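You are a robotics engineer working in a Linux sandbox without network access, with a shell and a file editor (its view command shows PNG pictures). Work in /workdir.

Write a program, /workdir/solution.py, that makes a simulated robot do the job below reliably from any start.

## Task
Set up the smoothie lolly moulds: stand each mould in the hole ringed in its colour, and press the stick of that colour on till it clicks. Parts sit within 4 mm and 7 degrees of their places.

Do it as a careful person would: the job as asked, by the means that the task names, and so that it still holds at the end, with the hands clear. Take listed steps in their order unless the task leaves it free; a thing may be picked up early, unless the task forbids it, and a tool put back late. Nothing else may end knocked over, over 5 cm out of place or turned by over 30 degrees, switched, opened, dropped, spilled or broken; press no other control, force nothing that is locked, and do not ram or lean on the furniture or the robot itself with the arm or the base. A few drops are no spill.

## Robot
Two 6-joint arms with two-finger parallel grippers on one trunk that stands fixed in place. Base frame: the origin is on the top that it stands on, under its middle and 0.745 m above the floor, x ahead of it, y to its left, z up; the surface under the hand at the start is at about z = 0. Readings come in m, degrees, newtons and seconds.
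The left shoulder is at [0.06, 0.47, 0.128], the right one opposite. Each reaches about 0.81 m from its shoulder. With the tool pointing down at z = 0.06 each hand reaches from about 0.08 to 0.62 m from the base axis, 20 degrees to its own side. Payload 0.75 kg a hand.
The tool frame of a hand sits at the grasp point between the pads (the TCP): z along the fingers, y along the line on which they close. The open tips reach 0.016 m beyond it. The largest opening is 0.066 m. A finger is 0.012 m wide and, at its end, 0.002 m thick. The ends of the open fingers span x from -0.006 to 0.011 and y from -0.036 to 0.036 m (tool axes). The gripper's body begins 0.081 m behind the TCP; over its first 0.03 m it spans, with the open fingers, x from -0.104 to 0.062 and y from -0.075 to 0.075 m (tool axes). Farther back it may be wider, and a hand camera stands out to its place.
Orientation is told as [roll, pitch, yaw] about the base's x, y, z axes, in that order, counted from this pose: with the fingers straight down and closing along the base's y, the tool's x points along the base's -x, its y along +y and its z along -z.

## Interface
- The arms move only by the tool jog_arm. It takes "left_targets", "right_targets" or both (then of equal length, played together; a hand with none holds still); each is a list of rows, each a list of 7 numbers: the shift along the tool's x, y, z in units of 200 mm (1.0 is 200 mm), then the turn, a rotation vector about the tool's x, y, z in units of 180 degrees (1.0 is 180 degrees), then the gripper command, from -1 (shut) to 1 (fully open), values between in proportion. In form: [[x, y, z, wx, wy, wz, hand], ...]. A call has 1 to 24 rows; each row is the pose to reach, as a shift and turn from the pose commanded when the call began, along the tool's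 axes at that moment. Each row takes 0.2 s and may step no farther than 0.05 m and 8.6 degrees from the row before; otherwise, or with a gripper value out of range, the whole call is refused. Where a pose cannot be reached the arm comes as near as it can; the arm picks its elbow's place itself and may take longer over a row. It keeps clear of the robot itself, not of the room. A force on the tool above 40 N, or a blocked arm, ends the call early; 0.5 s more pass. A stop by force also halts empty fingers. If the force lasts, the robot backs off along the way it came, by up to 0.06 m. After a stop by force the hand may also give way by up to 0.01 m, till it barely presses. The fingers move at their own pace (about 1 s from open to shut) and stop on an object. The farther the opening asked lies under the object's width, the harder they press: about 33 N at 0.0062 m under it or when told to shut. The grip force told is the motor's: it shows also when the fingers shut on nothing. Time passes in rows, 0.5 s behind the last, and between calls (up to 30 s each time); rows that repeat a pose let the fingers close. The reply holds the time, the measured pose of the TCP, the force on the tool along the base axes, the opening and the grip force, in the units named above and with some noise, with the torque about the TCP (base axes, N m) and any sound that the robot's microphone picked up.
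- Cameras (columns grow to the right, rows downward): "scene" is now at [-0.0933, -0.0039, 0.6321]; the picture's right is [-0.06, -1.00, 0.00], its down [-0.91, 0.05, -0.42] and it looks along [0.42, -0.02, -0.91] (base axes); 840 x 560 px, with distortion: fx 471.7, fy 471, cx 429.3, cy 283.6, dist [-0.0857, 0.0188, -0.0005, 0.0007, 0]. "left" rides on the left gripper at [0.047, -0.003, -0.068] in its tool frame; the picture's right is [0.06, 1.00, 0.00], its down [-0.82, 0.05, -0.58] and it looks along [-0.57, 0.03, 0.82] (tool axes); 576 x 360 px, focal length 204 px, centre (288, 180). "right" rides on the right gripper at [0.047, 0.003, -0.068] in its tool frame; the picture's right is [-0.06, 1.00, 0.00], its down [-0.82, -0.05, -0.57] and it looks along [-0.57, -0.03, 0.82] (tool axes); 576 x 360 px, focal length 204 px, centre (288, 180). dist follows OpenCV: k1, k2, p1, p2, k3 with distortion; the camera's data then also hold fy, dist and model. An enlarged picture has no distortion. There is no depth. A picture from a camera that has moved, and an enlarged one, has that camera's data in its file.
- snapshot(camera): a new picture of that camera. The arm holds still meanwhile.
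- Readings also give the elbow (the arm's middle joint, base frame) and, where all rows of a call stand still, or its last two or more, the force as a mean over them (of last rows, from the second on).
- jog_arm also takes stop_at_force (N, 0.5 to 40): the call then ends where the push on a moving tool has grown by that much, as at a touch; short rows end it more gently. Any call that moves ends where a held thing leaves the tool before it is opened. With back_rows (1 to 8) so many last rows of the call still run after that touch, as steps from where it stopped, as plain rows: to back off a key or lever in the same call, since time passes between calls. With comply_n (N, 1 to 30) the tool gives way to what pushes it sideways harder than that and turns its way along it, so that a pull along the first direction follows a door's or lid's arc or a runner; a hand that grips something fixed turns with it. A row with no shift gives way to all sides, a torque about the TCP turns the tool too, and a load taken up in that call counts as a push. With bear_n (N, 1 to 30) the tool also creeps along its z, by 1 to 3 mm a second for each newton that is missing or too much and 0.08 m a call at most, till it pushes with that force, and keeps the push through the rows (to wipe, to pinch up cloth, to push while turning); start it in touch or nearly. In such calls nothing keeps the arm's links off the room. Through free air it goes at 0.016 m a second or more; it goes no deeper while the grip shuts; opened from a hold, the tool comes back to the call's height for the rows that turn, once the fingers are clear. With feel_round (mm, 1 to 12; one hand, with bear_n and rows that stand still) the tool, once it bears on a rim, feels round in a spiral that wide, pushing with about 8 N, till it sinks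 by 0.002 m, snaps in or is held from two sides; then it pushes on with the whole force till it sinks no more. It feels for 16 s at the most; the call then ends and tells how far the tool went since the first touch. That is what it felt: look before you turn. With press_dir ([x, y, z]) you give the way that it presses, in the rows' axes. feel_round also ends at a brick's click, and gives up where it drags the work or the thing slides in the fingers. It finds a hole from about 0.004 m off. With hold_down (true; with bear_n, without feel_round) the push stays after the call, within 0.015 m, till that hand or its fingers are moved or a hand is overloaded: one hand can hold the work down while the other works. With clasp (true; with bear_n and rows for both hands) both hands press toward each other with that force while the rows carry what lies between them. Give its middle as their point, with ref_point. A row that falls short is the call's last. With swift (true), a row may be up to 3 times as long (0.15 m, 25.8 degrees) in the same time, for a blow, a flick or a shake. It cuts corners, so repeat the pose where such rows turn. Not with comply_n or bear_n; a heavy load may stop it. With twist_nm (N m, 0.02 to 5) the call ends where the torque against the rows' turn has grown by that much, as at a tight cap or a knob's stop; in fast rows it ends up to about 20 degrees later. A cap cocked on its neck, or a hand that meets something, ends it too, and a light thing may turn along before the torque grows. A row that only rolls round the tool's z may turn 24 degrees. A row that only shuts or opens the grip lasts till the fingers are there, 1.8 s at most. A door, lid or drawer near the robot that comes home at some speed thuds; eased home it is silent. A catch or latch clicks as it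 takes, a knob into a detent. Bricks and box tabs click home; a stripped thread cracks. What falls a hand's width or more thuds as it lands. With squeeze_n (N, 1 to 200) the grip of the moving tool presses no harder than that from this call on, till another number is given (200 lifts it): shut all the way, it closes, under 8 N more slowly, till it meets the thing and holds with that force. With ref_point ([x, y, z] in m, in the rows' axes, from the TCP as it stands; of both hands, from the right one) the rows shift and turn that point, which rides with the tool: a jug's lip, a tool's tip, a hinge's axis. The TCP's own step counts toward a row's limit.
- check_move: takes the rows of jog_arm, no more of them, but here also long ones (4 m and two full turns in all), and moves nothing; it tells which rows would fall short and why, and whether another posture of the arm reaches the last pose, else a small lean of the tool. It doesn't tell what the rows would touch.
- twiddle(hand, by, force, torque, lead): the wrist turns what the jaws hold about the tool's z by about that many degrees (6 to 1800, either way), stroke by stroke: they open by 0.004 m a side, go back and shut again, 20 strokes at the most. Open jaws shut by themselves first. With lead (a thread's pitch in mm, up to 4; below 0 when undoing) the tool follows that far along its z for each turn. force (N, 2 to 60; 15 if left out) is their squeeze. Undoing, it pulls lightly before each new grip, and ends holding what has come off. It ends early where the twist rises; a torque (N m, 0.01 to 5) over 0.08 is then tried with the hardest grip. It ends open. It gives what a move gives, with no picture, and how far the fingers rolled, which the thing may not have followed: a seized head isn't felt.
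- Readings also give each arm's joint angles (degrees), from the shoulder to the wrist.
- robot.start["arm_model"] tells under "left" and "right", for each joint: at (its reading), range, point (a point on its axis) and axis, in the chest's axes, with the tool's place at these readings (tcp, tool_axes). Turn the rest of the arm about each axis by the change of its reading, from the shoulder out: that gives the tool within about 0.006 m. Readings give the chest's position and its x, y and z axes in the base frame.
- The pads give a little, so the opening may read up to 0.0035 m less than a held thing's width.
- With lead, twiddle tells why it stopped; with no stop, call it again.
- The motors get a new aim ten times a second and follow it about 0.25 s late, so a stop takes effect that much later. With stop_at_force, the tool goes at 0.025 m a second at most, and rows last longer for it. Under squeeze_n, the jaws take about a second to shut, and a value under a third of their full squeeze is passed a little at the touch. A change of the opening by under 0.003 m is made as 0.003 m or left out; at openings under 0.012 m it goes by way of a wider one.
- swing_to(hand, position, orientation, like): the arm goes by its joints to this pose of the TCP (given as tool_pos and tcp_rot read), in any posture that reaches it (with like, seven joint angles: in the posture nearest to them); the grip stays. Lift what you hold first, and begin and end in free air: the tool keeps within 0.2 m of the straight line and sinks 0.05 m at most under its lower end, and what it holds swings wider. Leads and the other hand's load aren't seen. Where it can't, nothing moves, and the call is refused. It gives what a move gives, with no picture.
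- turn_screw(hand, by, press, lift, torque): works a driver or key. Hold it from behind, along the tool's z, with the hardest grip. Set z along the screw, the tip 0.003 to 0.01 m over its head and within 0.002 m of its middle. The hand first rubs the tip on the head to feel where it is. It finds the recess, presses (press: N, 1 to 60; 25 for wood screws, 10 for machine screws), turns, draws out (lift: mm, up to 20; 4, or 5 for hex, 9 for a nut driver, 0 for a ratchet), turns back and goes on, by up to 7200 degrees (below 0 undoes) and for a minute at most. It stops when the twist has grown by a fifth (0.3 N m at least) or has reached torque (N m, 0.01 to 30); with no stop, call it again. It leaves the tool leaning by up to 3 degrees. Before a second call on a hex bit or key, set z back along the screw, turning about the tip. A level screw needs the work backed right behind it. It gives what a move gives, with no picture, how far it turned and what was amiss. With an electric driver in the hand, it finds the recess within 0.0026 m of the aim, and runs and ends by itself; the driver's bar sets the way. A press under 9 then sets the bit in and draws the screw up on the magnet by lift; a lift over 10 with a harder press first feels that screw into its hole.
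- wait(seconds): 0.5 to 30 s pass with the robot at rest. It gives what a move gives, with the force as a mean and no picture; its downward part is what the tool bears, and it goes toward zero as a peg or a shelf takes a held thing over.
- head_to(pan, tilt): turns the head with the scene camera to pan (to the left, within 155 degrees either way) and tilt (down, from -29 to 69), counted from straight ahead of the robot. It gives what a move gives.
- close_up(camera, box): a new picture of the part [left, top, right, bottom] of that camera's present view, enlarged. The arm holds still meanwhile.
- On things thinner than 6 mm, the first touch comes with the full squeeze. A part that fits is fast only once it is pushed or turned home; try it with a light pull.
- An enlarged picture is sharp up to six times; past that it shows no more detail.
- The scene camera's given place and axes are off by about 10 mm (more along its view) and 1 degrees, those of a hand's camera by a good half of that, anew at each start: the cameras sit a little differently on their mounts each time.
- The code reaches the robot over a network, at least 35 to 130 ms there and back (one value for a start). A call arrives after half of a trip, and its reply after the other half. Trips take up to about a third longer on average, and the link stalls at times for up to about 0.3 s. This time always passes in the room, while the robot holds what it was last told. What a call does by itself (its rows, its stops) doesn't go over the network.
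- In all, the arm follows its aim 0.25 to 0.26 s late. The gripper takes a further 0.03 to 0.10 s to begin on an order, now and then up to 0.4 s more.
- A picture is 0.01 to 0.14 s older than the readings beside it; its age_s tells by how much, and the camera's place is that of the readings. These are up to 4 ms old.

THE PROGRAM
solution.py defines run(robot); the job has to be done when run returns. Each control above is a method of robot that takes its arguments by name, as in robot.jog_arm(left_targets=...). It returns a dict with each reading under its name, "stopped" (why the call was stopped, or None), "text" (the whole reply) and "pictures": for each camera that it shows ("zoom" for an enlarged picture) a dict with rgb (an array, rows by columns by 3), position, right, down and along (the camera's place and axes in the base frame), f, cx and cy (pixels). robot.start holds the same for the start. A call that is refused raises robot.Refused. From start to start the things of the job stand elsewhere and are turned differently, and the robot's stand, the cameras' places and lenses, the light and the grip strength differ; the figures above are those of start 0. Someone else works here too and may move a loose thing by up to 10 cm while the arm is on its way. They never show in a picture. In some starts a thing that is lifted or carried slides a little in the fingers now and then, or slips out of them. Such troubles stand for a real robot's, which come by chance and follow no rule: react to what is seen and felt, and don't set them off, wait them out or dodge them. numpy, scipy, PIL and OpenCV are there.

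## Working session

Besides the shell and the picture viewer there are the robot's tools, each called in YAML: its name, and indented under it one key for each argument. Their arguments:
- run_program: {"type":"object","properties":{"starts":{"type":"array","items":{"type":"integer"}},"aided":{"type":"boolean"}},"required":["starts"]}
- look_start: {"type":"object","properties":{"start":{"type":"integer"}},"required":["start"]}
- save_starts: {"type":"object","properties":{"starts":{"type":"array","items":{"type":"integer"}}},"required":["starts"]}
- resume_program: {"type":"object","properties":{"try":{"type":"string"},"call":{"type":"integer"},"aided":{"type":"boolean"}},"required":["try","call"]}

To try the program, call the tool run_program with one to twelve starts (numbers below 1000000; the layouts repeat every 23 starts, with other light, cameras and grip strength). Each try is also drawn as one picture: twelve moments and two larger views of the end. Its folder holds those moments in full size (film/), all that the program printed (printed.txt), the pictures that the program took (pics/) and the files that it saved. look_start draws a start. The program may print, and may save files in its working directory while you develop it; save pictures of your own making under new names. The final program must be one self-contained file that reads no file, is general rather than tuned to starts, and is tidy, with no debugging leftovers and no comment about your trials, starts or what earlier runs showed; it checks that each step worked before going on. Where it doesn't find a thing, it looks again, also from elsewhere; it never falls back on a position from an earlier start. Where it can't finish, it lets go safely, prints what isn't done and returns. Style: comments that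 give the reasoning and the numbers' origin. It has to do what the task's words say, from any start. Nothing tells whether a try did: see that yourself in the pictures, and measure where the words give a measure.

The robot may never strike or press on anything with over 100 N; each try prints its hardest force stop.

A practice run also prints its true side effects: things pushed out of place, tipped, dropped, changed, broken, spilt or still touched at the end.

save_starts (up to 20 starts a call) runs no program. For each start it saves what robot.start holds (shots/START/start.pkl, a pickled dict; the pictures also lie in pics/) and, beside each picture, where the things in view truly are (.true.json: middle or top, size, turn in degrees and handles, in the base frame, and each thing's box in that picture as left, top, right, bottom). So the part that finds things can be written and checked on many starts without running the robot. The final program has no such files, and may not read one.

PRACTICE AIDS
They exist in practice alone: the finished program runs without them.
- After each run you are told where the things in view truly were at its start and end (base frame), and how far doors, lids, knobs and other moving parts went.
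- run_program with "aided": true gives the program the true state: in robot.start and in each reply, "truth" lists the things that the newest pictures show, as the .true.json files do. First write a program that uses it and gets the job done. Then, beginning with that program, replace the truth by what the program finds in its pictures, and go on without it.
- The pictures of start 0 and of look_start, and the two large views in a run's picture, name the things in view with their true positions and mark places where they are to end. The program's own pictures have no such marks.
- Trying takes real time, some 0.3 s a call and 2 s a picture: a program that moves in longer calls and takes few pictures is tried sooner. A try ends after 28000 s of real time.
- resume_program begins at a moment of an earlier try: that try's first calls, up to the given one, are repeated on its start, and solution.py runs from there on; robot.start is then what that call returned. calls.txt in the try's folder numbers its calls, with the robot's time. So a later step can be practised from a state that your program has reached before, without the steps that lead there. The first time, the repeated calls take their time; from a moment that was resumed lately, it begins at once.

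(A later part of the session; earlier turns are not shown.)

View /tmp/show.png

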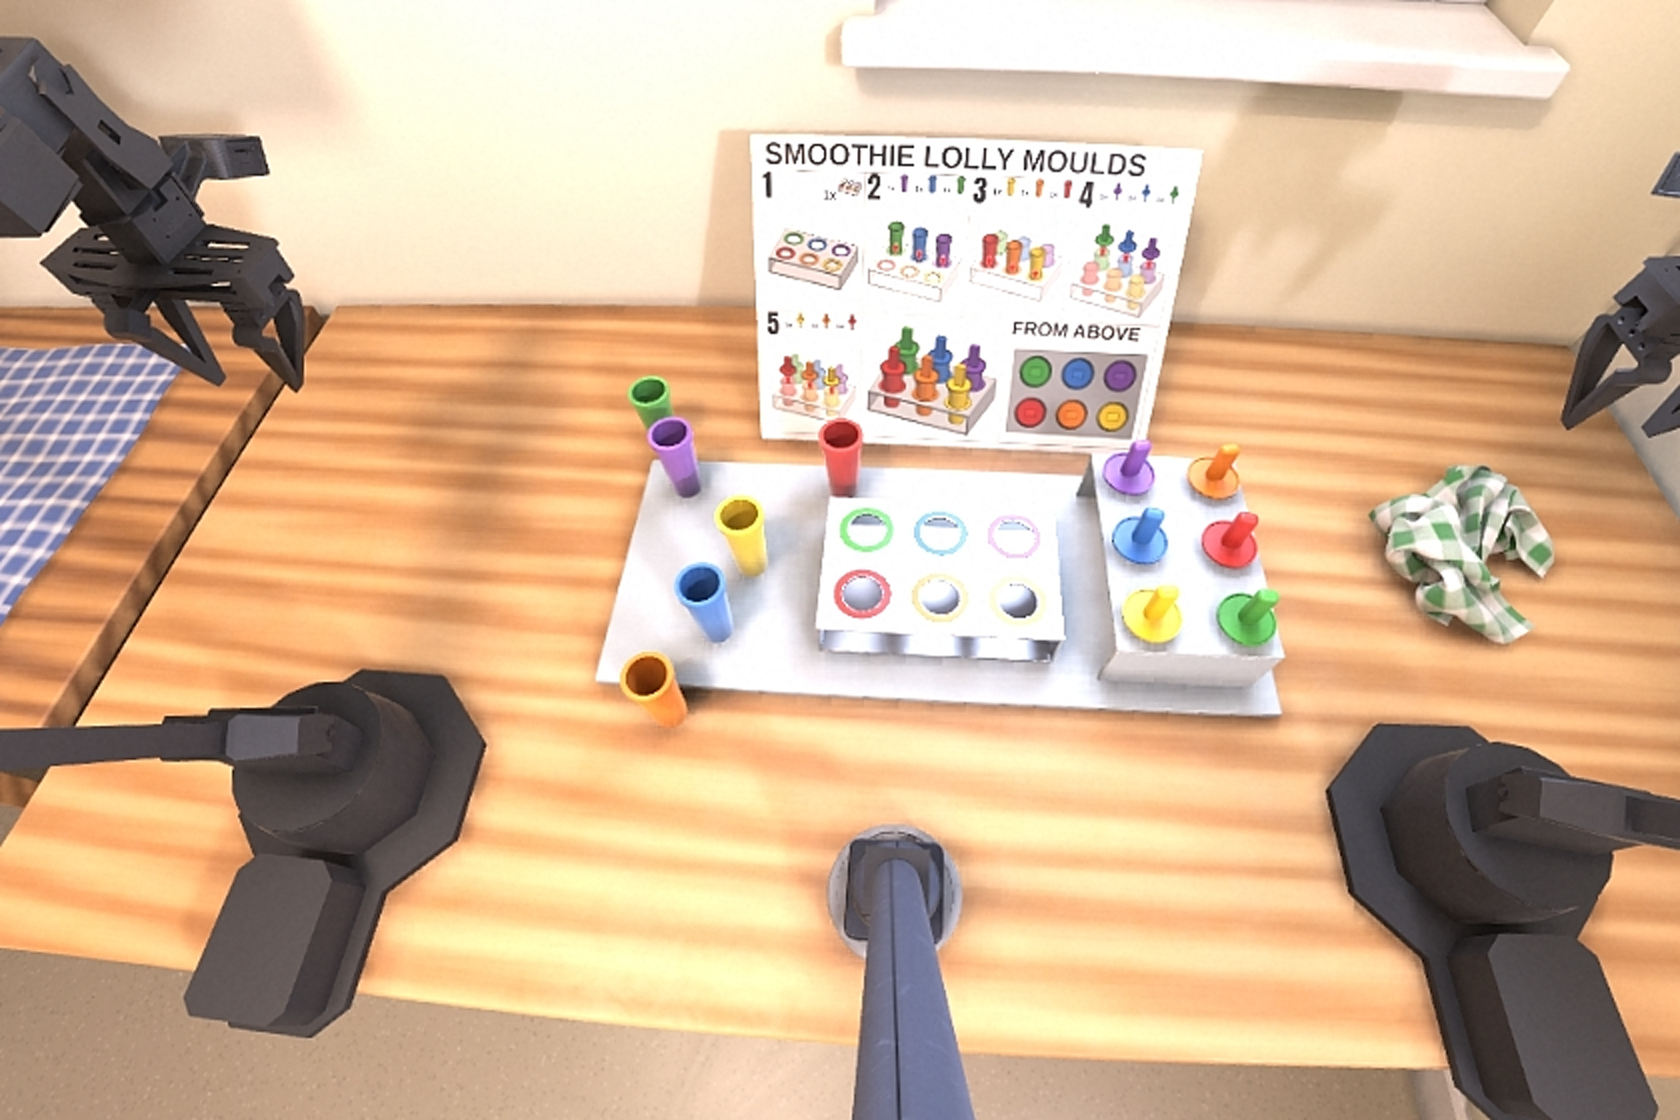

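```bash
cd /workdir; ls; wc -l src/*.py; cat src/a_base.py src/b_things.py
```

```text
dev
pics
runs
shots
solution.py
src
start0
   70 src/a_base.py
  257 src/b_things.py
   66 src/c_kin.py
  273 src/d_vision.py
  273 src/e_arm.py
  321 src/f_scene.py
  291 src/g_plan.py
  256 src/h_job.py
  155 src/i_job.py
 1962 total
import collections
import itertools
import math
import re

import cv2
import numpy as np
from scipy.optimize import least_squares, linear_sum_assignment
from scipy.spatial.transform import Rotation


# --------------------------------------------------------------------------
# Poses are 4 x 4 matrices; a_b takes coordinates in frame b to frame a.
# --------------------------------------------------------------------------

UP = np.array([0.0, 0.0, 1.0])


def frame(rot=None, pos=(0.0, 0.0, 0.0)):
    pose = np.eye(4)
    if rot is not None:
        pose[:3, :3] = rot
    pose[:3, 3] = pos
    return pose


def inverse(pose):
    return frame(pose[:3, :3].T, -pose[:3, :3].T @ pose[:3, 3])


def apply(pose, points):
    return np.asarray(points) @ pose[:3, :3].T + pose[:3, 3]


def turn(vector):
    """The rotation matrix of a rotation vector (radians)."""
    return cv2.Rodrigues(np.asarray(vector, float).reshape(3, 1))[0]


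def turn_vector(rot):
    return Rotation.from_matrix(rot).as_rotvec()


def unit(vector):
    return np.asarray(vector, float) / max(np.linalg.norm(vector), 1e-12)


def angle_between(a, b):
    return math.degrees(math.acos(np.clip(unit(a) @ unit(b), -1.0, 1.0)))


def swing(a, b):
    """The smallest rotation that takes direction a to direction b."""
    axis = np.cross(a, b)
    if np.linalg.norm(axis) < 1e-9:
        axis = np.cross(a, [0.6, 0.8, 0.0])
    return turn(unit(axis) * math.radians(angle_between(a, b)))


def yawed(degrees):
    return turn(UP * math.radians(degrees))


def shifted(pose, shift):
    return frame(pose[:3, :3], pose[:3, 3] + shift)


def circle(radius, z, count=48):
    a = np.arange(count) * 2 * math.pi / count
    return np.c_[radius * np.cos(a), radius * np.sin(a), np.full(count, z)]


# --------------------------------------------------------------------------
# The things of the job. Sizes are in metres, measured in enlarged pictures.
# --------------------------------------------------------------------------

BOARD_TOP = 0.012
BOARD_HALF = (0.13, 0.31)
LEAFLET_HALF_WIDTH, LEAFLET_LENGTH, LEAFLET_LEAN = 0.21, 0.303, 29.2
STAND_TOP, STAND_FLOOR = 0.062, 0.018
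STAND_HALF = (0.070, 0.106)
HOLE_PITCH = 0.068
RING_RADIUS = 0.0255

MOULD_LENGTH = 0.086
COLLAR_RADIUS, COLLAR_HEIGHT = 0.0212, 0.007
NECK_RADIUS, FOOT_RADIUS, MOUTH_RADIUS = 0.0192, 0.0143, 0.017
FLOOR_RADIUS, FLOOR_DEPTH = 0.01215, 0.083

TRAY_RADIUS, TRAY_HEIGHT = 0.0245, 0.0035
HANDLE_HALF, HANDLE_TOP = (0.0055, 0.0085), 0.045
PLUG_RADIUS, PLUG_DEPTH = 0.0165, 0.0067
BLADE_HALF, BLADE_DEPTH = (0.0015, 0.006), 0.061
RACK_TOP, RACK_MARGIN = 0.077, 0.032


def box_distance(points, centre, half):
    beyond = np.abs(points - centre) - half
    return np.linalg.norm(np.maximum(beyond, 0), axis=1) + np.minimum(beyond.max(axis=1), 0)


def cone_distance(points, low, high, low_radius, high_radius):
    z = points[:, 2]
    radial = np.hypot(points[:, 0], points[:, 1]) - np.interp(z, (low, high), (low_radius, high_radius))
    axial = np.maximum(low - z, z - high)
    return np.hypot(np.maximum(radial, 0), np.maximum(axial, 0)) + np.minimum(np.maximum(radial, axial), 0)


def room(points, things, enough=0.03):
    """Each point's distance to the nearest of the things, up to what is enough."""
    enough = np.broadcast_to(enough, len(points))[:, None]
    distance = enough[:, 0].copy()
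    for thing in things:
        local = (points - thing.pose[:3, 3]) @ thing.pose[:3, :3]
        near = ((local > thing.bounds[0] - enough) & (local < thing.bounds[1] + enough)).all(axis=1)
        if near.any():
            distance[near] = np.minimum(distance[near], thing.distance(local[near]))
    return distance


def rounded_bar(half, low, high, radius):
    """Corner points of a bar along z whose long edges and top are rounded."""
    points = []
    for z, shrink in ((low, 0), (high - radius, 0), (high - 0.3 * radius, 0.3 * radius), (high, radius)):
        arc = circle(radius - shrink, z, 16)
        side = np.sign(circle(1, 0, 16) + circle(1, 0, 16)[np.r_[1:16, 0]])
        points.append(arc + side * [half[0] - radius, half[1] - radius, 0])
    return np.vstack(points)


class Block:
    """A plain box that the hands keep clear of."""

    def __init__(self, pose, low, high):
        self.pose, self.bounds = pose, np.array([low, high])

    def distance(self, local):
        return box_distance(local, self.bounds.mean(axis=0), (self.bounds[1] - self.bounds[0]) / 2)


class Sheet(Block):
    """A block with a pale rectangular face: the drying board or the leaflet."""

    def __init__(self, pose, low, high, face):
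        super().__init__(pose, low, high)
        self.face = np.array(face, float)

    def edges(self, view, pose):
        return [silhouette(view, pose, [self.face], "paper", 6.0)]


def board_at(pose):
    """Origin on the table under its middle."""
    x, y = BOARD_HALF
    return Sheet(pose, (-x, -y, -0.02), (x, y, BOARD_TOP),
                 [(i * x, j * y, z) for i in (-1, 1) for j in (-1, 1) for z in (0.004, BOARD_TOP)])


def leaflet_at(pose):
    """Origin in the middle of its lower edge, z up its face, x to its back, where its prop is."""
    y = LEAFLET_HALF_WIDTH
    return Sheet(pose, (-0.002, -y, -0.1), (0.2, y, LEAFLET_LENGTH),
                 [(0, j * y, z) for j in (-1, 1) for z in (0.003, LEAFLET_LENGTH)])


class Post:
    """An upright round part of the robot that the hands keep clear of."""

    def __init__(self, pose, radius, height):
        self.pose, self.bounds = pose, np.array([[-radius, -radius, 0], [radius, radius, height]])

    def distance(self, local):
        return cone_distance(local, 0, self.bounds[1, 2], self.bounds[1, 0], self.bounds[1, 0])


class Stand(Block):
    """Origin in the middle of the top plate, y along the rows of holes."""

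    def __init__(self, pose, holes):
        super().__init__(pose, (-STAND_HALF[0], -STAND_HALF[1], BOARD_TOP - STAND_TOP), STAND_HALF + (0,))
        self.holes = holes

    def edges(self, view, pose):
        return [silhouette(view, pose, [circle(RING_RADIUS, 0) + hole], colour, 4.0)
                for colour, hole in self.holes.items()]


class Part:
    """A mould or a stick. Its pose is None while it is not known."""

    kind = None

    def __init__(self, colour, pose):
        self.colour, self.pose = colour, pose
        self.failures = collections.Counter()

    def __str__(self):
        return f"{self.colour} {self.kind}"


class Mould(Part):
    """Origin in the middle of the mouth, z out of the mouth."""

    kind = "mould"

    def __init__(self, colour, pose=None):
        super().__init__(colour, pose)
        self.bounds = np.array([[-COLLAR_RADIUS, -COLLAR_RADIUS, -MOULD_LENGTH], [COLLAR_RADIUS, COLLAR_RADIUS, 0]])
        self.pieces = [np.vstack([circle(COLLAR_RADIUS, 0), circle(COLLAR_RADIUS, -COLLAR_HEIGHT)]),
                       np.vstack([circle(NECK_RADIUS, -COLLAR_HEIGHT), circle(FOOT_RADIUS, -MOULD_LENGTH)])]

    # Ways to rest on a level surface: the axis's angle from upright and the origin's height.
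    # On its side it lies on its collar and its foot, so the taper lifts the mouth by 5 degrees.
    rests = ((0.0, MOULD_LENGTH), (85.0, COLLAR_RADIUS + 0.0004))
    middle = np.array([0, 0, -0.04])
    # Places along the axis, the width there and a cost: on the taper, far from its weight, it may swing.
    grips = ((-0.006, 0.042, 0), (-0.035, 0.035, 1), (-0.055, 0.032, 4))

    def distance(self, local):
        return cone_distance(local, -MOULD_LENGTH, 0, FOOT_RADIUS, COLLAR_RADIUS + 0.0005)

    def edges(self, view, pose):
        edges = [silhouette(view, pose, self.pieces, self.colour, glossy=True)]
        if angle_between(view.pose[:3, 3] - pose[:3, 3], pose[:3, 2]) < 72:
            points, normals, mouth = rim_of(view, apply(pose, circle(MOUTH_RADIUS, 0)), 3.0)
            edges.append(Edge(points, -normals, self.colour, shade=True))
            # Seen along its axis, only the dark floor within tells how it leans.
            points, normals, _ = rim_of(view, apply(pose, circle(FLOOR_RADIUS, -FLOOR_DEPTH)), 2.0)
            edges.append(Edge(points, -normals, self.colour, shade=True).only(within(mouth, view.project(points), -4)))
        return edges


class Stick(Part):
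    """Origin under the middle of the drip tray, z along the handle, x across its broad faces."""

    kind = "stick"

    def __init__(self, colour, pose=None):
        super().__init__(colour, pose)
        self.bounds = np.array([[-TRAY_RADIUS, -TRAY_RADIUS, -BLADE_DEPTH], [TRAY_RADIUS, TRAY_RADIUS, HANDLE_TOP]])
        self.pieces = [np.vstack([circle(TRAY_RADIUS, 0), circle(TRAY_RADIUS, TRAY_HEIGHT)]),
                       rounded_bar(HANDLE_HALF, TRAY_HEIGHT, HANDLE_TOP, 0.0035),
                       np.vstack([circle(PLUG_RADIUS, 0, 24), circle(PLUG_RADIUS, -PLUG_DEPTH, 24)]),
                       rounded_bar(BLADE_HALF, PLUG_DEPTH, BLADE_DEPTH, 0.001) * [1, 1, -1]]

    # It hangs in a socket on its plug, or lies on the tray's rim and on its handle or its blade.
    rests = ((0.0, PLUG_DEPTH), (114.0, TRAY_RADIUS * 0.93), (69.0, TRAY_RADIUS * 0.93))
    middle = np.array([0, 0, 0.008])
    grips = ((0.023, 0.017, 0),)  # so low on the handle that the fingertips end 3 mm over the tray

    def distance(self, local):
        return np.minimum.reduce([
            cone_distance(local, 0, TRAY_HEIGHT, TRAY_RADIUS, TRAY_RADIUS),
            box_distance(local, (0, 0, HANDLE_TOP / 2), HANDLE_HALF + (HANDLE_TOP / 2,)),
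            box_distance(local, (0, 0, -BLADE_DEPTH / 2), BLADE_HALF + (BLADE_DEPTH / 2,))])

    def edges(self, view, pose):
        sunk = pose[2, 2] > 0.9 and pose[2, 3] < 0.115  # plug and blade are in the rack or in a mould
        return [silhouette(view, pose, self.pieces[:2] if sunk else self.pieces, self.colour)]


class Lolly(Mould):
    """A mould with its stick clicked on: it stands like the one and is taken like the other."""

    kind, grips = "lolly", Stick.grips
    rests = ((0.0, MOULD_LENGTH), (83.0, TRAY_RADIUS))
    middle = np.array([0, 0, -0.025])

    def __init__(self, mould, stick):
        super().__init__(mould.colour, stick.pose)
        self.members = mould, stick
        self.bounds = np.array([[-TRAY_RADIUS, -TRAY_RADIUS, -MOULD_LENGTH], stick.bounds[1]])
        self.pieces = mould.pieces + stick.pieces[:2]

    def distance(self, local):
        return np.minimum(*(member.distance(local) for member in self.members))

    def edges(self, view, pose):
        return [silhouette(view, pose, self.pieces, self.colour, glossy=True)]


class Pinched:
    """A held part as it looks: the grip presses a mould's thin wall oval, by 3.5 % each way."""

    def __init__(self, part, hold):
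        closing = unit(hold[1, :3] * [1, 1, 0])
        across = np.cross(closing, UP)
        give = 0.035 * (part.kind == "mould")
        self.part, self.shape = part, frame(np.eye(3) + give * (np.outer(across, across) - np.outer(closing, closing)))

    def edges(self, view, pose):
        return self.part.edges(view, pose @ self.shape)


class Outline:
    """Edges as they were seen from one side, to be sought nearby as one piece."""

    def __init__(self, pose, edges):
        self.pose, self.seen = pose, edges

    def edges(self, view, pose):
        motion = pose @ inverse(self.pose)
        return [Edge(apply(motion, edge.points), edge.normals, edge.tint, edge.shade) for edge in self.seen]


class Fingers:
    """The open fingertips as the hand's camera sees them, in the tool's frame."""

    def __init__(self, opening):
        # Per finger: the flank's ridge, the end of the tip, and the far edge of the gripping face.
        near, far = np.array([0.0077, opening / 2, 0.0163]), np.array([-0.0021, opening / 2, 0.0163])
        ridge, face = np.array([0.205, 0.424, -1]), np.array([-0.356, 0.097, -1])
        corner = near + [0, 0.002, 0]
        lines = [np.linspace(corner + 0.002 * ridge, corner + 0.028 * ridge, 24),
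                 np.linspace(0.85 * near + 0.15 * far, 0.15 * near + 0.85 * far, 8),
                 np.linspace(far + 0.002 * face, far + 0.04 * face, 24)]
        body = np.array([near, far, corner, corner + 0.065 * ridge, far + 0.07 * face,
                         corner + 0.065 * ridge + [-0.03, 0.05, 0]])
        self.lines = lines + [line * [1, -1, 1] for line in lines]
        self.bodies = [body, body * [1, -1, 1]]

    def edges(self, view, pose):
        normals = []
        for line, side in zip(self.lines, (1, -1, -1, -1, 1, 1)):
            ends = view.project(apply(pose, line[[0, -1]]))
            normals.append(np.tile(unit(ends[1] - ends[0])[::-1] * [side, -side], (len(line), 1)))
        return [Edge(apply(pose, np.vstack(self.lines)), np.vstack(normals), "dark")]
```

```bash
cd /workdir; cat src/d_vision.py src/f_scene.py
```

```text
# --------------------------------------------------------------------------
# Seeing: a thing's known outline is laid over a picture and moved until it
# lies on the colour edges. That gives its pose without any depth picture.
# --------------------------------------------------------------------------

# Each plastic lies on one ray in the plane of log colour ratios, whatever the
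# shading. Per colour: the ray's angle, how sharply it is told from its
# neighbours, and the chroma at which it counts not at all and in full. Orange
# shares its ray with wood and differs by chroma alone.
PLASTICS = {
    "purple": (305, 0.8, 0.05, 0.30),
    "blue": (236, 1.2, 0.12, 0.45),
    "green": (142, 0.8, 0.05, 0.35),
    "yellow": (82, 3.0, 0.10, 0.70),
    "orange": (59, 2.5, 0.10, 1.00),
    "red": (30, 2.0, 0.15, 0.65),
}
COLOURS = list(PLASTICS)  # the order in which the leaflet lists them
TINTS = dict(PLASTICS, dark=(0, 0, 0.15, 0.4), paper=(0, 0, 0.1, 0.35))


def tintness(rgb, tint):
    """How far each pixel lies along a plastic's ray, or how "dark" or like "paper" it is."""
    log = np.log(rgb + 8)
    if tint == "dark":
        return 0.4 * (5.2 - log.max(axis=-1))
    a = (log[..., 0] - log[..., 1]) * 0.7071
    b = (log[..., 0] + log[..., 1] - 2 * log[..., 2]) * 0.4082
    if tint == "paper":
        return 0.6 - np.hypot(a, b) - np.maximum(4.6 - log[..., 1], 0)
    angle, sharp = TINTS[tint][:2]
    cos, sin = math.cos(math.radians(angle)), math.sin(math.radians(angle))
    along, across = a * cos + b * sin, np.abs(b * cos - a * sin)
    return along - sharp * np.maximum(across - 0.07 * np.abs(along) - 0.02, 0)


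def likeness(value, tint):
    """A tintness as a share from 0 (not that tint) to 1 (surely)."""
    none, full = TINTS[tint][2:]
    return np.clip((value - none) / (full - none), 0, 1)


class View:
    """A picture with its lens and the pose of its camera."""

    def __init__(self, picture):
        self.rgb = cv2.GaussianBlur(picture["rgb"].astype(np.float32), (0, 0), 0.8)
        self.height, self.width = self.rgb.shape[:2]
        self.focal = np.array([picture["f"], picture.get("fy", picture["f"])])
        # cx, cy count from the picture's corner, array indices from a pixel's middle.
        self.centre = np.array([picture["cx"], picture["cy"]]) - 0.5
        self.dist = picture.get("dist")
        u, _, v = np.linalg.svd(np.array([picture["right"], picture["down"], picture["along"]]).T)
        self.told = frame(u @ v, picture["position"])
        self.pose = self.told
        self.blinds = []  # convex polygons of the picture that the fingers cover
        self.gap = None  # the tool's pose, and half the room between the fingers
        self.maps = {}

    def project(self, points):
        local = (points - self.pose[:3, 3]) @ self.pose[:3, :3]
        flat = local[..., :2] / np.maximum(local[..., 2:], 0.004)
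        if self.dist is not None:
            k1, k2, p1, p2, k3 = self.dist
            x, y = np.moveaxis(np.clip(flat, -2, 2), -1, 0)
            r = x * x + y * y
            gain = 1 + r * (k1 + r * (k2 + r * k3))
            flat = np.stack([x * gain + 2 * p1 * x * y + p2 * (r + 2 * x * x),
                             y * gain + 2 * p2 * x * y + p1 * (r + 2 * y * y)], -1)
        return flat * self.focal + self.centre

    def point_at(self, pixel, height):
        """Where the ray through a pixel meets the level plane at that height."""
        flat = (np.asarray(pixel, float) - self.centre) / self.focal
        if self.dist is not None:
            flat = cv2.undistortPoints(flat.reshape(1, 1, 2), np.eye(3), np.array(self.dist))[0, 0]
        ray = self.pose[:3, :3] @ np.r_[flat, 1.0]
        return self.pose[:3, 3] + ray * (height - self.pose[2, 3]) / min(ray[2], -0.05)

    def scale(self, pose):
        """Pixels to the metre at the distance of that pose."""
        return self.focal[0] / max((pose[:3, 3] - self.pose[:3, 3]) @ self.pose[:3, 2], 0.05)

    def shows(self, points):
        """Which points are in the picture and not behind the fingers. Nothing between them is."""
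        pixels = self.project(points)
        seen = ((pixels > 3) & (pixels < [self.width - 4, self.height - 4])).all(axis=-1)
        for blind in self.blinds:
            tool, half = self.gap
            seen &= ~within(blind, pixels, 4.0) | (np.abs((points - tool[:3, 3]) @ tool[:3, 1]) < half - 0.002)
        return seen

    def map(self, tint):
        if tint not in self.maps:
            self.maps[tint] = cv2.GaussianBlur(likeness(tintness(self.rgb, tint), tint), (0, 0), 1.0)
        return self.maps[tint]

    def sample(self, tint, pixels):
        index = np.rint(pixels).astype(int)
        return self.map(tint)[np.clip(index[..., 1], 0, self.height - 1),
                              np.clip(index[..., 0], 0, self.width - 1)]


def hull_of(pixels):
    return cv2.convexHull(pixels.astype(np.float32), returnPoints=False).ravel()


def sides_of(polygon):
    """Lengths and outward normals of a convex polygon's sides."""
    sides = np.roll(polygon, -1, axis=0) - polygon
    lengths = np.maximum(np.linalg.norm(sides, axis=1), 1e-9)
    return lengths, np.c_[sides[:, 1], -sides[:, 0]] / lengths[:, None]


def within(polygon, pixels, margin=0.0):
    normals = sides_of(polygon)[1]
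    return (pixels @ normals.T - (polygon * normals).sum(axis=1)).max(axis=-1) < margin


class Edge:
    """Points on one edge of a thing, with normals in the picture that point out of its tint.

    A shade edge has the tint on both sides and is darker where the normals point.
    A glossy one may mirror what is beside it and lose its tint, so any step there counts a little.
    """

    def __init__(self, points, normals, tint, shade=False, glossy=False):
        self.points, self.normals, self.tint, self.shade, self.glossy = points, normals, tint, shade, glossy

    def only(self, keep):
        return Edge(self.points[keep], self.normals[keep], self.tint, self.shade, self.glossy)


def rim_of(view, points, spacing):
    """Evenly spaced points round the outline of a convex piece, their normals, the outline."""
    pixels = view.project(points)
    order = hull_of(pixels)
    points, polygon = points[order], pixels[order]
    lengths, normals = sides_of(polygon)
    ends = np.cumsum(lengths)
    count = int(np.clip(ends[-1] / spacing, 8, 200))
    along = (np.arange(count) + 0.5) * ends[-1] / count
    side = np.searchsorted(ends, along)
    rest = ((ends[side] - along) / lengths[side])[:, None]
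    return points[side] * rest + np.roll(points, -1, axis=0)[side] * (1 - rest), normals[side], polygon


def silhouette(view, pose, pieces, tint, spacing=3.0, glossy=False):
    """The outer edge of a thing that is made of convex pieces."""
    rims = [rim_of(view, apply(pose, piece), spacing) for piece in pieces]
    all_points, all_normals = [], []
    for i, (points, normals, _) in enumerate(rims):
        beside = view.project(points) + 2 * normals
        keep = np.ones(len(points), bool)
        for j, other in enumerate(rims):
            if j != i:
                keep &= ~within(other[2], beside)
        all_points.append(points[keep])
        all_normals.append(normals[keep])
    return Edge(np.vstack(all_points), np.vstack(all_normals), tint, glossy=glossy)


def find_edge(view, edge, pixels, reach):
    """Along each normal: how far off the picture's edge lies, how clear it is (0 to 1), and whether it is sure."""
    steps = np.arange(-reach - 4, reach + 4.01, 0.5)
    grid = pixels[:, None] + edge.normals[:, None] * steps[:, None]
    along = (edge.normals[:, ::-1] * [1.2, -1.2])[:, None]
    rgb = sum(cv2.remap(view.rgb, (grid + side * along).astype(np.float32), None, cv2.INTER_LINEAR,
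                        borderMode=cv2.BORDER_REPLICATE) for side in (-1, 0, 1)) / 3
    slope = np.zeros(rgb.shape[:2])
    slope[:, 1:-1] = np.linalg.norm(rgb[:, 2:] - rgb[:, :-2], axis=2)
    value = cv2.blur(np.clip(tintness(rgb, edge.tint), -0.2, TINTS[edge.tint][3] + 0.1), (3, 1))
    inner, outer = np.roll(value, 5, axis=1), np.roll(value, -5, axis=1)
    if edge.shade:
        light = np.log(rgb.sum(axis=2) + 20)
        drop = np.clip((np.roll(light, 4, axis=1) - np.roll(light, -4, axis=1)) / 0.25, 0, 1) * np.clip(outer / 0.1, 0, 1)
    else:
        # Glossy sides mirror the grey board and keep little of their colour, so a small drop counts.
        drop = np.clip((inner - outer) / 0.15, 0, 1) * (1 - 0.5 * likeness(outer, edge.tint))
        drop *= np.clip(inner / 0.1, 0, 1) * (0.65 + 0.35 * likeness(inner, edge.tint))
    peak = (slope >= np.roll(slope, 1, axis=1)) & (slope > np.roll(slope, -1, axis=1)) & (np.abs(steps) <= reach)
    # An outline is a sharp step; colour that fades over a curved side is not. Grain makes steps of about 1.5 levels.
    step = peak * np.maximum(slope - 0.35 * (np.roll(slope, 6, axis=1) + np.roll(slope, -6, axis=1)), 0)
    step /= step + 1.5
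    clear = step * np.maximum(drop, 0.7 * edge.glossy)
    best = np.clip(np.argmax(clear * np.exp(-0.5 * (steps / reach) ** 2), axis=1), 1, len(steps) - 2)
    row = np.arange(len(best))
    a, b, c = slope[row, best - 1], slope[row, best], slope[row, best + 1]
    offset = steps[best] + 0.25 * np.clip((a - c) / np.minimum(a - 2 * b + c, -1e-3), -1, 1)
    return offset, clear[row, best], ((step * drop)[row, best] > 0.2) | (clear[row, best] > 0.5)


def visible_edges(view, thing, pose, others=()):
    """The thing's edges at that pose, without what is off the picture or behind others."""
    edges = [edge.only(view.shows(edge.points)) for edge in thing.edges(view, pose)]
    edges = [edge for edge in edges if len(edge.points)]
    if others and edges:
        points = np.vstack([edge.points for edge in edges])
        towards = view.pose[:3, 3] - points
        length = np.linalg.norm(towards, axis=1, keepdims=True)
        # Things are at most 0.13 m tall, so only the last 0.16 m of a ray can be blocked.
        rays = points[:, None] + (towards * np.minimum(1, 0.16 / length))[:, None] * np.linspace(0.03, 1, 36)[:, None]
        free = room(rays.reshape(-1, 3), others, 0.002).reshape(len(points), -1).min(axis=1) > 0.0015
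        parts = np.split(free, np.cumsum([len(edge.points) for edge in edges])[:-1])
        edges = [edge.only(part) for edge, part in zip(edges, parts) if part.any()]
    return edges


def slide_onto(view, thing, pose, others, reach):
    """Shifts the thing across the picture, by up to the reach, to where its outline has the best contrast."""
    scale = view.scale(pose)
    reach *= scale
    grid = np.linspace(-reach, reach, 2 * int(min(reach / 1.5, 16)) + 1)
    shifts = np.stack(np.meshgrid(grid, grid), -1).reshape(-1, 1, 2)
    total, count = np.zeros(len(shifts)), 0
    for edge in visible_edges(view, thing, pose, others):
        if not edge.shade:
            pixels, out = view.project(edge.points[::2]) + shifts, edge.normals[::2] * max(2.5, reach / 12)
            total += (view.sample(edge.tint, pixels - out) - view.sample(edge.tint, pixels + out)).sum(axis=1)
            count += len(out)
    best = np.argmax(total * (1 - 0.1 * (shifts[:, 0] ** 2).sum(axis=1) / reach ** 2))
    return shifted(pose, view.pose[:3, :2] @ shifts[best, 0] / scale), total[best] / max(count, 20)


class Fit:
    """A fitted pose, how many points of its outline were sought, and how many lay on an edge."""

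    def __init__(self, pose, sought, count, information):
        self.pose, self.sought, self.count, self.information = pose, sought, count, information
        self.quality = count / max(sought, 1)

    def good(self, quality=0.5, count=30):
        return self.quality >= quality and self.count >= count


def fit(views, thing, prior, spread, others=(), start=None, reach=0.006):
    """Robust least squares of the outline on the pictures' edges.

    spread says how far the thing may be from the prior pose: tilt and yaw in
    degrees, level shift and height in metres. Edges are sought within the reach
    at first and ever nearer from then on. An edge point counts as good to
    1.5 pixels only, as neighbours share their errors.
    """
    tilt, yaw, level, height = spread
    stiffness = 1 / np.r_[np.radians([tilt, tilt, yaw]), level, level, height] ** 2
    pose = prior if start is None else start
    reaches = [np.clip(reach * views[-1].scale(pose), 4, 24)]
    while reaches[-1] > 2:
        reaches.append(max(reaches[-1] * 0.65, 2))
    for reach in reaches + [2]:
        rows, offsets, weights, sure = [np.zeros((0, 6))], [np.zeros(0)], [np.zeros(0)], [np.zeros(0, bool)]
        for view in views:
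            for edge in visible_edges(view, thing, pose, others):
                pixels = view.project(edge.points)
                offset, weight, certain = find_edge(view, edge, pixels, reach)
                moved = view.project(edge.points + 1e-5 * np.eye(3)[:, None])
                gradient = (((moved - pixels) * edge.normals).sum(axis=2) / 1e-5).T
                rows.append(np.c_[np.cross(edge.points - pose[:3, 3], gradient), gradient])
                offsets.append(offset)
                weights.append(weight)
                sure.append(certain)
        rows, offsets, weights = np.vstack(rows), np.concatenate(offsets), np.concatenate(weights)
        drift = np.r_[turn_vector(pose[:3, :3] @ prior[:3, :3].T), pose[:3, 3] - prior[:3, 3]]
        step = np.zeros(6)
        for scale in (0.6, 0.4, 0.25, 0.25):
            weight = weights / (1 + ((offsets - rows @ step) / (scale * reach)) ** 2) ** 2 / 1.5 ** 2
            information = rows.T @ (rows * weight[:, None])
            step = np.linalg.solve(information + np.diag(stiffness), rows.T @ (weight * offsets) - stiffness * drift)
        pose = frame(turn(step[:3]) @ pose[:3, :3], pose[:3, 3] + step[3:])
    count = int((np.concatenate(sure) & (np.abs(offsets - rows @ step) < 1.2)).sum())
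    return Fit(pose, len(weights), count, information)


# --------------------------------------------------------------------------
# Where everything is, from the camera on the head.
# --------------------------------------------------------------------------

def heading_of(pose, axis=0):
    return math.degrees(math.atan2(pose[1, axis], pose[0, axis]))


def tilt_of(pose):
    return angle_between(pose[:3, 2], UP)


def find_stand(view):
    """The stand's rough pose and each colour's hole: six rings on a 2 x 3 grid, seen from above."""
    cell = 0.003
    xs, ys = np.arange(0.0, 0.6, cell), np.arange(-0.45, 0.45, cell)
    plane = np.stack(np.meshgrid(xs, ys, [STAND_TOP], indexing="ij"), -1)[:, :, 0]
    pixels = view.project(plane)
    radius = np.hypot(*np.mgrid[-11:12, -11:12]) * cell
    band, outside = (radius > 0.019) & (radius < 0.0245), (radius > 0.028) & (radius < 0.033)
    inside = radius < 0.014
    kernel = band / band.sum() - outside / outside.sum() - 0.3 * inside / inside.sum()
    rings = np.array([cv2.filter2D(view.sample(colour, pixels) * view.shows(plane), -1, kernel) for colour in COLOURS])
< truncated lines 299-325 >
...ing(stand_pose[:3, 2], UP)) @ frame(None, -camera)
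    ray = (tip @ stand_pose)[:3, 3] - camera
    return frame(None, ray * (STAND_TOP - (tip @ stand_pose)[2, 3]) / ray[2]) @ tip


class Camera:
    """A camera that stands still for a while: its whole view, and enlarged pictures of parts of it."""

    def __init__(self, take):
        self.take, self.whole = take, take(None)

    def around(self, point, radius=0.09):
        whole = self.whole
        size = np.array([whole.width, whole.height])
        half = radius * whole.focal[0] / np.linalg.norm(point - whole.pose[:3, 3]) * size / size[1]
        half = np.minimum(half, size / 2 - 1)
        middle = np.clip(whole.project(point), half + 1, size - half - 1)
        return self.take(np.r_[middle - half, middle + half])


class Scene:
    """The things' poses, in a base frame that is levelled on the stand."""

    def __init__(self, link, arms):
        self.link = link
        self.correction = np.eye(4)  # from the scene camera's told pose to its true one
        self.stand = self.board = self.leaflet = self.rack = None
        self.sockets = []  # where sticks hung in the rack
        self.moulds = {colour: Mould(colour) for colour in COLOURS}
        self.sticks = {colour: Stick(colour) for colour in COLOURS}
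        # The head's mast leans back from its foot at the origin; each arm stands on a plate and a turret.
        self.robot_parts = [Post(frame(turn([0, -0.15, 0])), 0.04, 0.7), Post(np.eye(4), 0.06, 0.07)]
        self.feet = [arm.shoulder * [1, 1, 0] for arm in arms]
        for foot in self.feet:
            self.robot_parts += [Post(frame(None, foot), 0.115, 0.025), Post(frame(None, foot), 0.075, 0.16)]

    def parts(self):
        return [part for part in [*self.moulds.values(), *self.sticks.values()] if part.pose is not None]

    def solids(self, but=()):
        things = [self.stand, self.board, self.leaflet, self.rack] + self.parts()
        return [thing for thing in things if thing is not None and thing not in but]

    def screens(self, thing):
        """What can hide a thing. The board never does, and the leaflet's face is flat."""
        return self.solids((thing, self.board))

    def missing(self):
        return [part for part in [*self.sticks.values(), *self.moulds.values()] if part.pose is None]

    def join(self, mould, stick):
        """From the click on, the two are one thing."""
        del self.sticks[stick.colour]
        self.moulds[mould.colour] = Lolly(mould, stick)
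        return self.moulds[mould.colour]

    def head_picture(self, box):
        view = self.link.picture("scene", box)
        view.pose = view.told @ self.correction
        return view

    def level_on_stand(self, camera):
        """Finds the stand. Its rings give the camera's true tilt and height, which its mount leaves in doubt."""
        stand = find_stand(camera.whole)
        if stand is None:
            return False
        view = camera.around(stand.pose[:3, 3], 0.10)
        start = slide_onto(view, stand, stand.pose, (), 0.012)[0]
        found = fit([view], stand, stand.pose, (3, 5, 0.02, 0.03), start=start, reach=0.008)
        if not found.good(0.5, 200):
            return False
        move = levelling(found.pose, view.pose[:3, 3])
        self.correction = inverse(view.told) @ move @ view.pose
        camera.whole.pose = camera.whole.told @ self.correction
        stand.pose = move @ found.pose
        self.stand = stand
        self.find_sheets(camera.whole)
        return True

    def track_stand(self, camera):
        """Finds the stand again and tells how far it has been moved. What stands in it has gone along."""
        stand, was = self.stand, self.stand.pose
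        group = [stand] + [part for part in self.parts() if self.over(stand, part.pose[:3, 3])]

        def move_to(pose):
            motion = pose @ inverse(stand.pose)
            for thing in group:
                thing.pose = motion @ thing.pose

        def guesses():
            yield was
            view = camera.whole
            move_to(was)
            look = Outline(was, [edge for thing in group for edge in visible_edges(view, thing, thing.pose, self.screens(thing))])
            steps = np.linspace(-0.1, 0.1, 5)
            slid = [slide_onto(view, look, was @ frame(yawed(yaw), (x, y, 0)), (), 0.028)
                    for x in steps for y in steps for yaw in range(-30, 31, 6)]
            for pose, _ in sorted(slid, key=lambda entry: -entry[1])[:3]:
                yield self.dropped_to(view, pose, STAND_TOP)

        for guess in guesses():
            move_to(guess)
            view = camera.around(guess[:3, 3], 0.11)
            for reach in (0.006, 0.003):
                found = fit([view], stand, stand.pose, (0.01, 3, 0.005, 0.00001), self.screens(stand), reach=reach)
                move_to(found.pose)
            dbg("stand", found, (stand.pose - was)[:3, 3] * 1000)
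            if found.good(0.5, 80):
                return np.abs(apply(stand.pose, stand.bounds) - apply(was, stand.bounds)).max()
        move_to(was)
        raise Setback("the stand was not found again")

    def find_sheets(self, view):
        """The board that the stand is on, and the leaflet that leans back behind it."""
        under = frame(self.stand.pose[:3, :3], self.stand.pose[:3, 3] * [1, 1, 0])
        lean = turn([0, math.radians(LEAFLET_LEAN), 0])
        searches = (("board", board_at, [frame(None, (x, y, 0)) for x in (-0.03, 0.03) for y in (-0.12, -0.06, 0, 0.06, 0.12)]),
                    ("leaflet", leaflet_at, [frame(lean, (x, y, 0)) for x in (0.18, 0.22) for y in np.arange(-0.2, 0.21, 0.04)]))
        for name, make, offsets in searches:
            sheet, hiding = make(None), self.solids((self.board, self.leaflet))
            slid = sorted((slide_onto(view, sheet, under @ offset, hiding, 0.028) for offset in offsets), key=lambda s: -s[1])
            fits = [fit([view], sheet, self.dropped_to(view, pose, 0.0), (0.2, 4, 0.02, 0.0005), hiding, reach=0.02)
                    for pose, _ in slid[:3]]
            best = max(fits, key=lambda found: found.count)
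            if best.good(0.3, 40):
                setattr(self, name, make(best.pose))
            elif getattr(self, name) is None:
                # Unseen, it is taken to fill all the room that was searched for it.
                sheet = make(under @ offsets[0] @ frame(None, (0, -offsets[0][1, 3], 0)))
                sheet.bounds[:, 1] += offsets[0][1, 3], offsets[-1][1, 3]
                setattr(self, name, sheet)

    @staticmethod
    def dropped_to(view, pose, height):
        """The pose moved along its line of sight to that height."""
        camera = view.pose[:3, 3]
        return frame(pose[:3, :3], camera + (pose[:3, 3] - camera) * (height - camera[2]) / (pose[2, 3] - camera[2]))

    def over(self, block, point, margin=0.0):
        """Whether a point is above a level block's top, grown by the margin."""
        local = apply(inverse(block.pose), point)[:2]
        return (local > block.bounds[0, :2] - margin).all() and (local < block.bounds[1, :2] + margin).all()

    def can_rest(self, part, pose, ground, doubt=0.0):
        """Whether there is something at that height to bear the part, if its place is known to the doubt."""
        point = apply(pose, part.middle)
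        upright = tilt_of(pose) < 30
        if upright and part.kind == "stick":
            if ground == RACK_TOP:
                return self.over(self.board, point, doubt) and not self.over(self.stand, point, 0.01 - doubt)
            return ground > RACK_TOP and self.over(self.stand, point, doubt)
        if ground == 0.0:
            return not self.over(self.board, point, -doubt) and room(point[None], [self.leaflet])[0] > 0.005 - doubt
        if ground == BOARD_TOP:
            blocks = [block for block in (self.rack, self.stand) if block is not None]
            return self.over(self.board, point, doubt) and not any(self.over(b, point, -doubt) for b in blocks)
        if ground == STAND_FLOOR:
            return upright and self.over(self.stand, point, doubt)
        block = {STAND_TOP: self.stand, RACK_TOP: self.rack}.get(ground)
        return block is not None and self.over(block, point, doubt)

    def free_ground(self, part, size):
        """Points on the board or the table with that much level room round them, where either arm may work."""
        others = self.solids((part, self.board)) + self.robot_parts
        for x, y in itertools.product(np.arange(-0.15, 0.151, 0.03), np.arange(-0.12, 0.561, 0.04)):
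            point = apply(self.stand.pose, [x, y, -0.03])
            on_board = self.over(self.board, point, -size)
            if (room(point[None], others, 0.1)[0] > size + 0.025 and (on_board or not self.over(self.board, point, size))
                    and min(np.linalg.norm(point - foot) for foot in self.feet) > 0.26):
                yield np.r_[point[:2], on_board * BOARD_TOP]

    def explain(self, view, part, pixel, seeds=()):
        """The best (merit, fit, ground) of a part, resting in any way, to the patch of its colour at that pixel."""
        grounds = (0.0, BOARD_TOP, STAND_FLOOR, STAND_TOP, RACK_TOP, STAND_FLOOR + MOULD_LENGTH - PLUG_DEPTH / 2)
        screens, fits = self.screens(part), []

        def attempt(pose, ground):
            lean = 4 if ground == STAND_FLOOR else 1  # a hole leaves room for that
            found = fit([view], part, pose, (lean, 20, 0.008, 0.001), screens, reach=0.008)
            if found.good(0.2, 10) and self.can_rest(part, found.pose, ground, 0.001):
                fits.append((self.merit(view, part, found), found, ground))
                fits.sort(key=lambda entry: -entry[0])

        for _, found, ground in seeds:
            attempt(found.pose, ground)
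        for (tilt, height), ground in itertools.product(part.rests, grounds):
            guesses = []
            for heading in range(0, 360, 24) if tilt else (heading_of(self.stand.pose),):
                rot = yawed(heading) @ turn([0, math.radians(tilt), 0])
                anchor = rot @ part.middle * (0.8 if tilt else 0.3)
                pose = frame(rot, view.point_at(pixel, ground + height + anchor[2]) - anchor)
                if not self.can_rest(part, pose, ground, 0.02):
                    break
                slid, contrast = slide_onto(view, part, pose, screens, 0.035 if tilt else 0.025)
                guesses.append((contrast, self.dropped_to(view, slid, pose[2, 3])))
            for contrast, pose in sorted(guesses, key=lambda guess: -guess[0])[:2]:
                if contrast > 0.05:
                    attempt(pose, ground)
        # Of a part that lies, the long sides fit as well if it is slid along them or turned end for end.
        for merit, found, ground in fits[:2]:
            if merit > 0 and tilt_of(found.pose) > 45 and not fits[0][1].good(0.8):
                middle = frame(None, apply(found.pose, part.bounds.mean(axis=0)))
                along = unit(found.pose[:3, 2] * [1, 1, 0])
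                for flip, shift in itertools.product((0, 180), (0, -0.012, 0.012, -0.024, 0.024)):
                    attempt(shifted(middle @ frame(yawed(flip)) @ inverse(middle) @ found.pose, along * shift), ground)
        return [entry for entry in fits if entry[0] > 0 and entry[1].good(0.35, 14)][:1]

    def merit(self, view, part, found):
        """Outline that fits counts for a pose, outline that does not and a wrong colour within against it."""
        edges = visible_edges(view, part, found.pose, self.screens(part))
        pixels = np.vstack([view.project(edge.points) for edge in edges] or [np.zeros((1, 2))])
        inward = np.vstack([pixels + (pixels.mean(axis=0) - pixels) * share for share in (0.25, 0.5, 0.75)])
        return found.count / view.scale(found.pose) * found.quality ** 2 * (view.sample(part.colour, inward).mean() - 0.3)

    def locate(self, camera, part):
        """Finds a part anew: the whole picture suggests places, and enlarged pictures decide."""
        whole = camera.whole
        taken = [other for other in self.parts() if other.colour == part.colour]
        places = []
        for pixel in patches_of(whole, part.colour):
            if not any(np.linalg.norm(whole.project(other.pose[:3, 3]) - pixel) < 10 for other in taken):
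                places += self.explain(whole, part, pixel)
        best = (0.0, None)
        for rough in sorted(places, key=lambda entry: -entry[0])[:3]:
            middle = apply(rough[1].pose, part.middle * 0.5)
            view = camera.around(middle)
            best = max([best] + self.explain(view, part, view.project(middle), [rough]), key=lambda entry: entry[0])
            if best[1] and best[1].good(0.8, 60):
                break
        dbg("locate", part, best[1], best[0], len(places))
        if best[1] and best[1].good(0.55, 40):
            part.pose = best[1].pose

    def locate_missing(self, camera):
        """Whether all parts are known now. A second pass helps one that is half hidden by a later find."""
        for _ in range(2):
            for part in self.missing():
                if part.kind != "stick":
                    self.find_rack()
                self.locate(camera, part)
        self.find_rack()
        return not self.missing()

    def find_rack(self):
        """The rack reaches a little beyond the sticks that hang in it."""
        points = [stick.pose[:3, 3] for stick in self.sticks.values()
                  if stick.pose is not None and tilt_of(stick.pose) < 20 and not self.over(self.stand, stick.pose[:3, 3])]
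        if self.rack is None and len(points) >= 4:
            self.sockets, local = points, apply(inverse(self.board.pose), np.array(points))
            self.rack = Block(self.board.pose, np.r_[local.min(axis=0)[:2] - RACK_MARGIN, 0],
                              np.r_[local.max(axis=0)[:2] + RACK_MARGIN, RACK_TOP])

    def confirm(self, camera, part):
        """Looks whether a part is still where it was last seen; if not, its pose is forgotten."""
        view, screens = camera.around(part.pose[:3, 3]), self.screens(part)
        found = fit([view], part, part.pose, (2.0, 5.0, 0.003, 0.001), screens, reach=0.004)
        if not found.good(0.7):
            leaning = fit([view], part, part.pose, (6.0, 5.0, 0.008, 0.001), screens, reach=0.009)
            found = max(found, leaning, key=lambda result: result.quality)
        dbg("confirm", part, found)
        # One picture from so far says little about height, so that is kept.
        part.pose = self.dropped_to(view, found.pose, part.pose[2, 3]) if found.good(0.55, 30) else None

    def survey(self):
        """With the hands out of the way: finds what is not known yet or no longer where it was."""
        camera = Camera(self.head_picture)
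        self.track_stand(camera)
        for part in self.parts():
            self.confirm(camera, part)
        self.locate_missing(camera)
```

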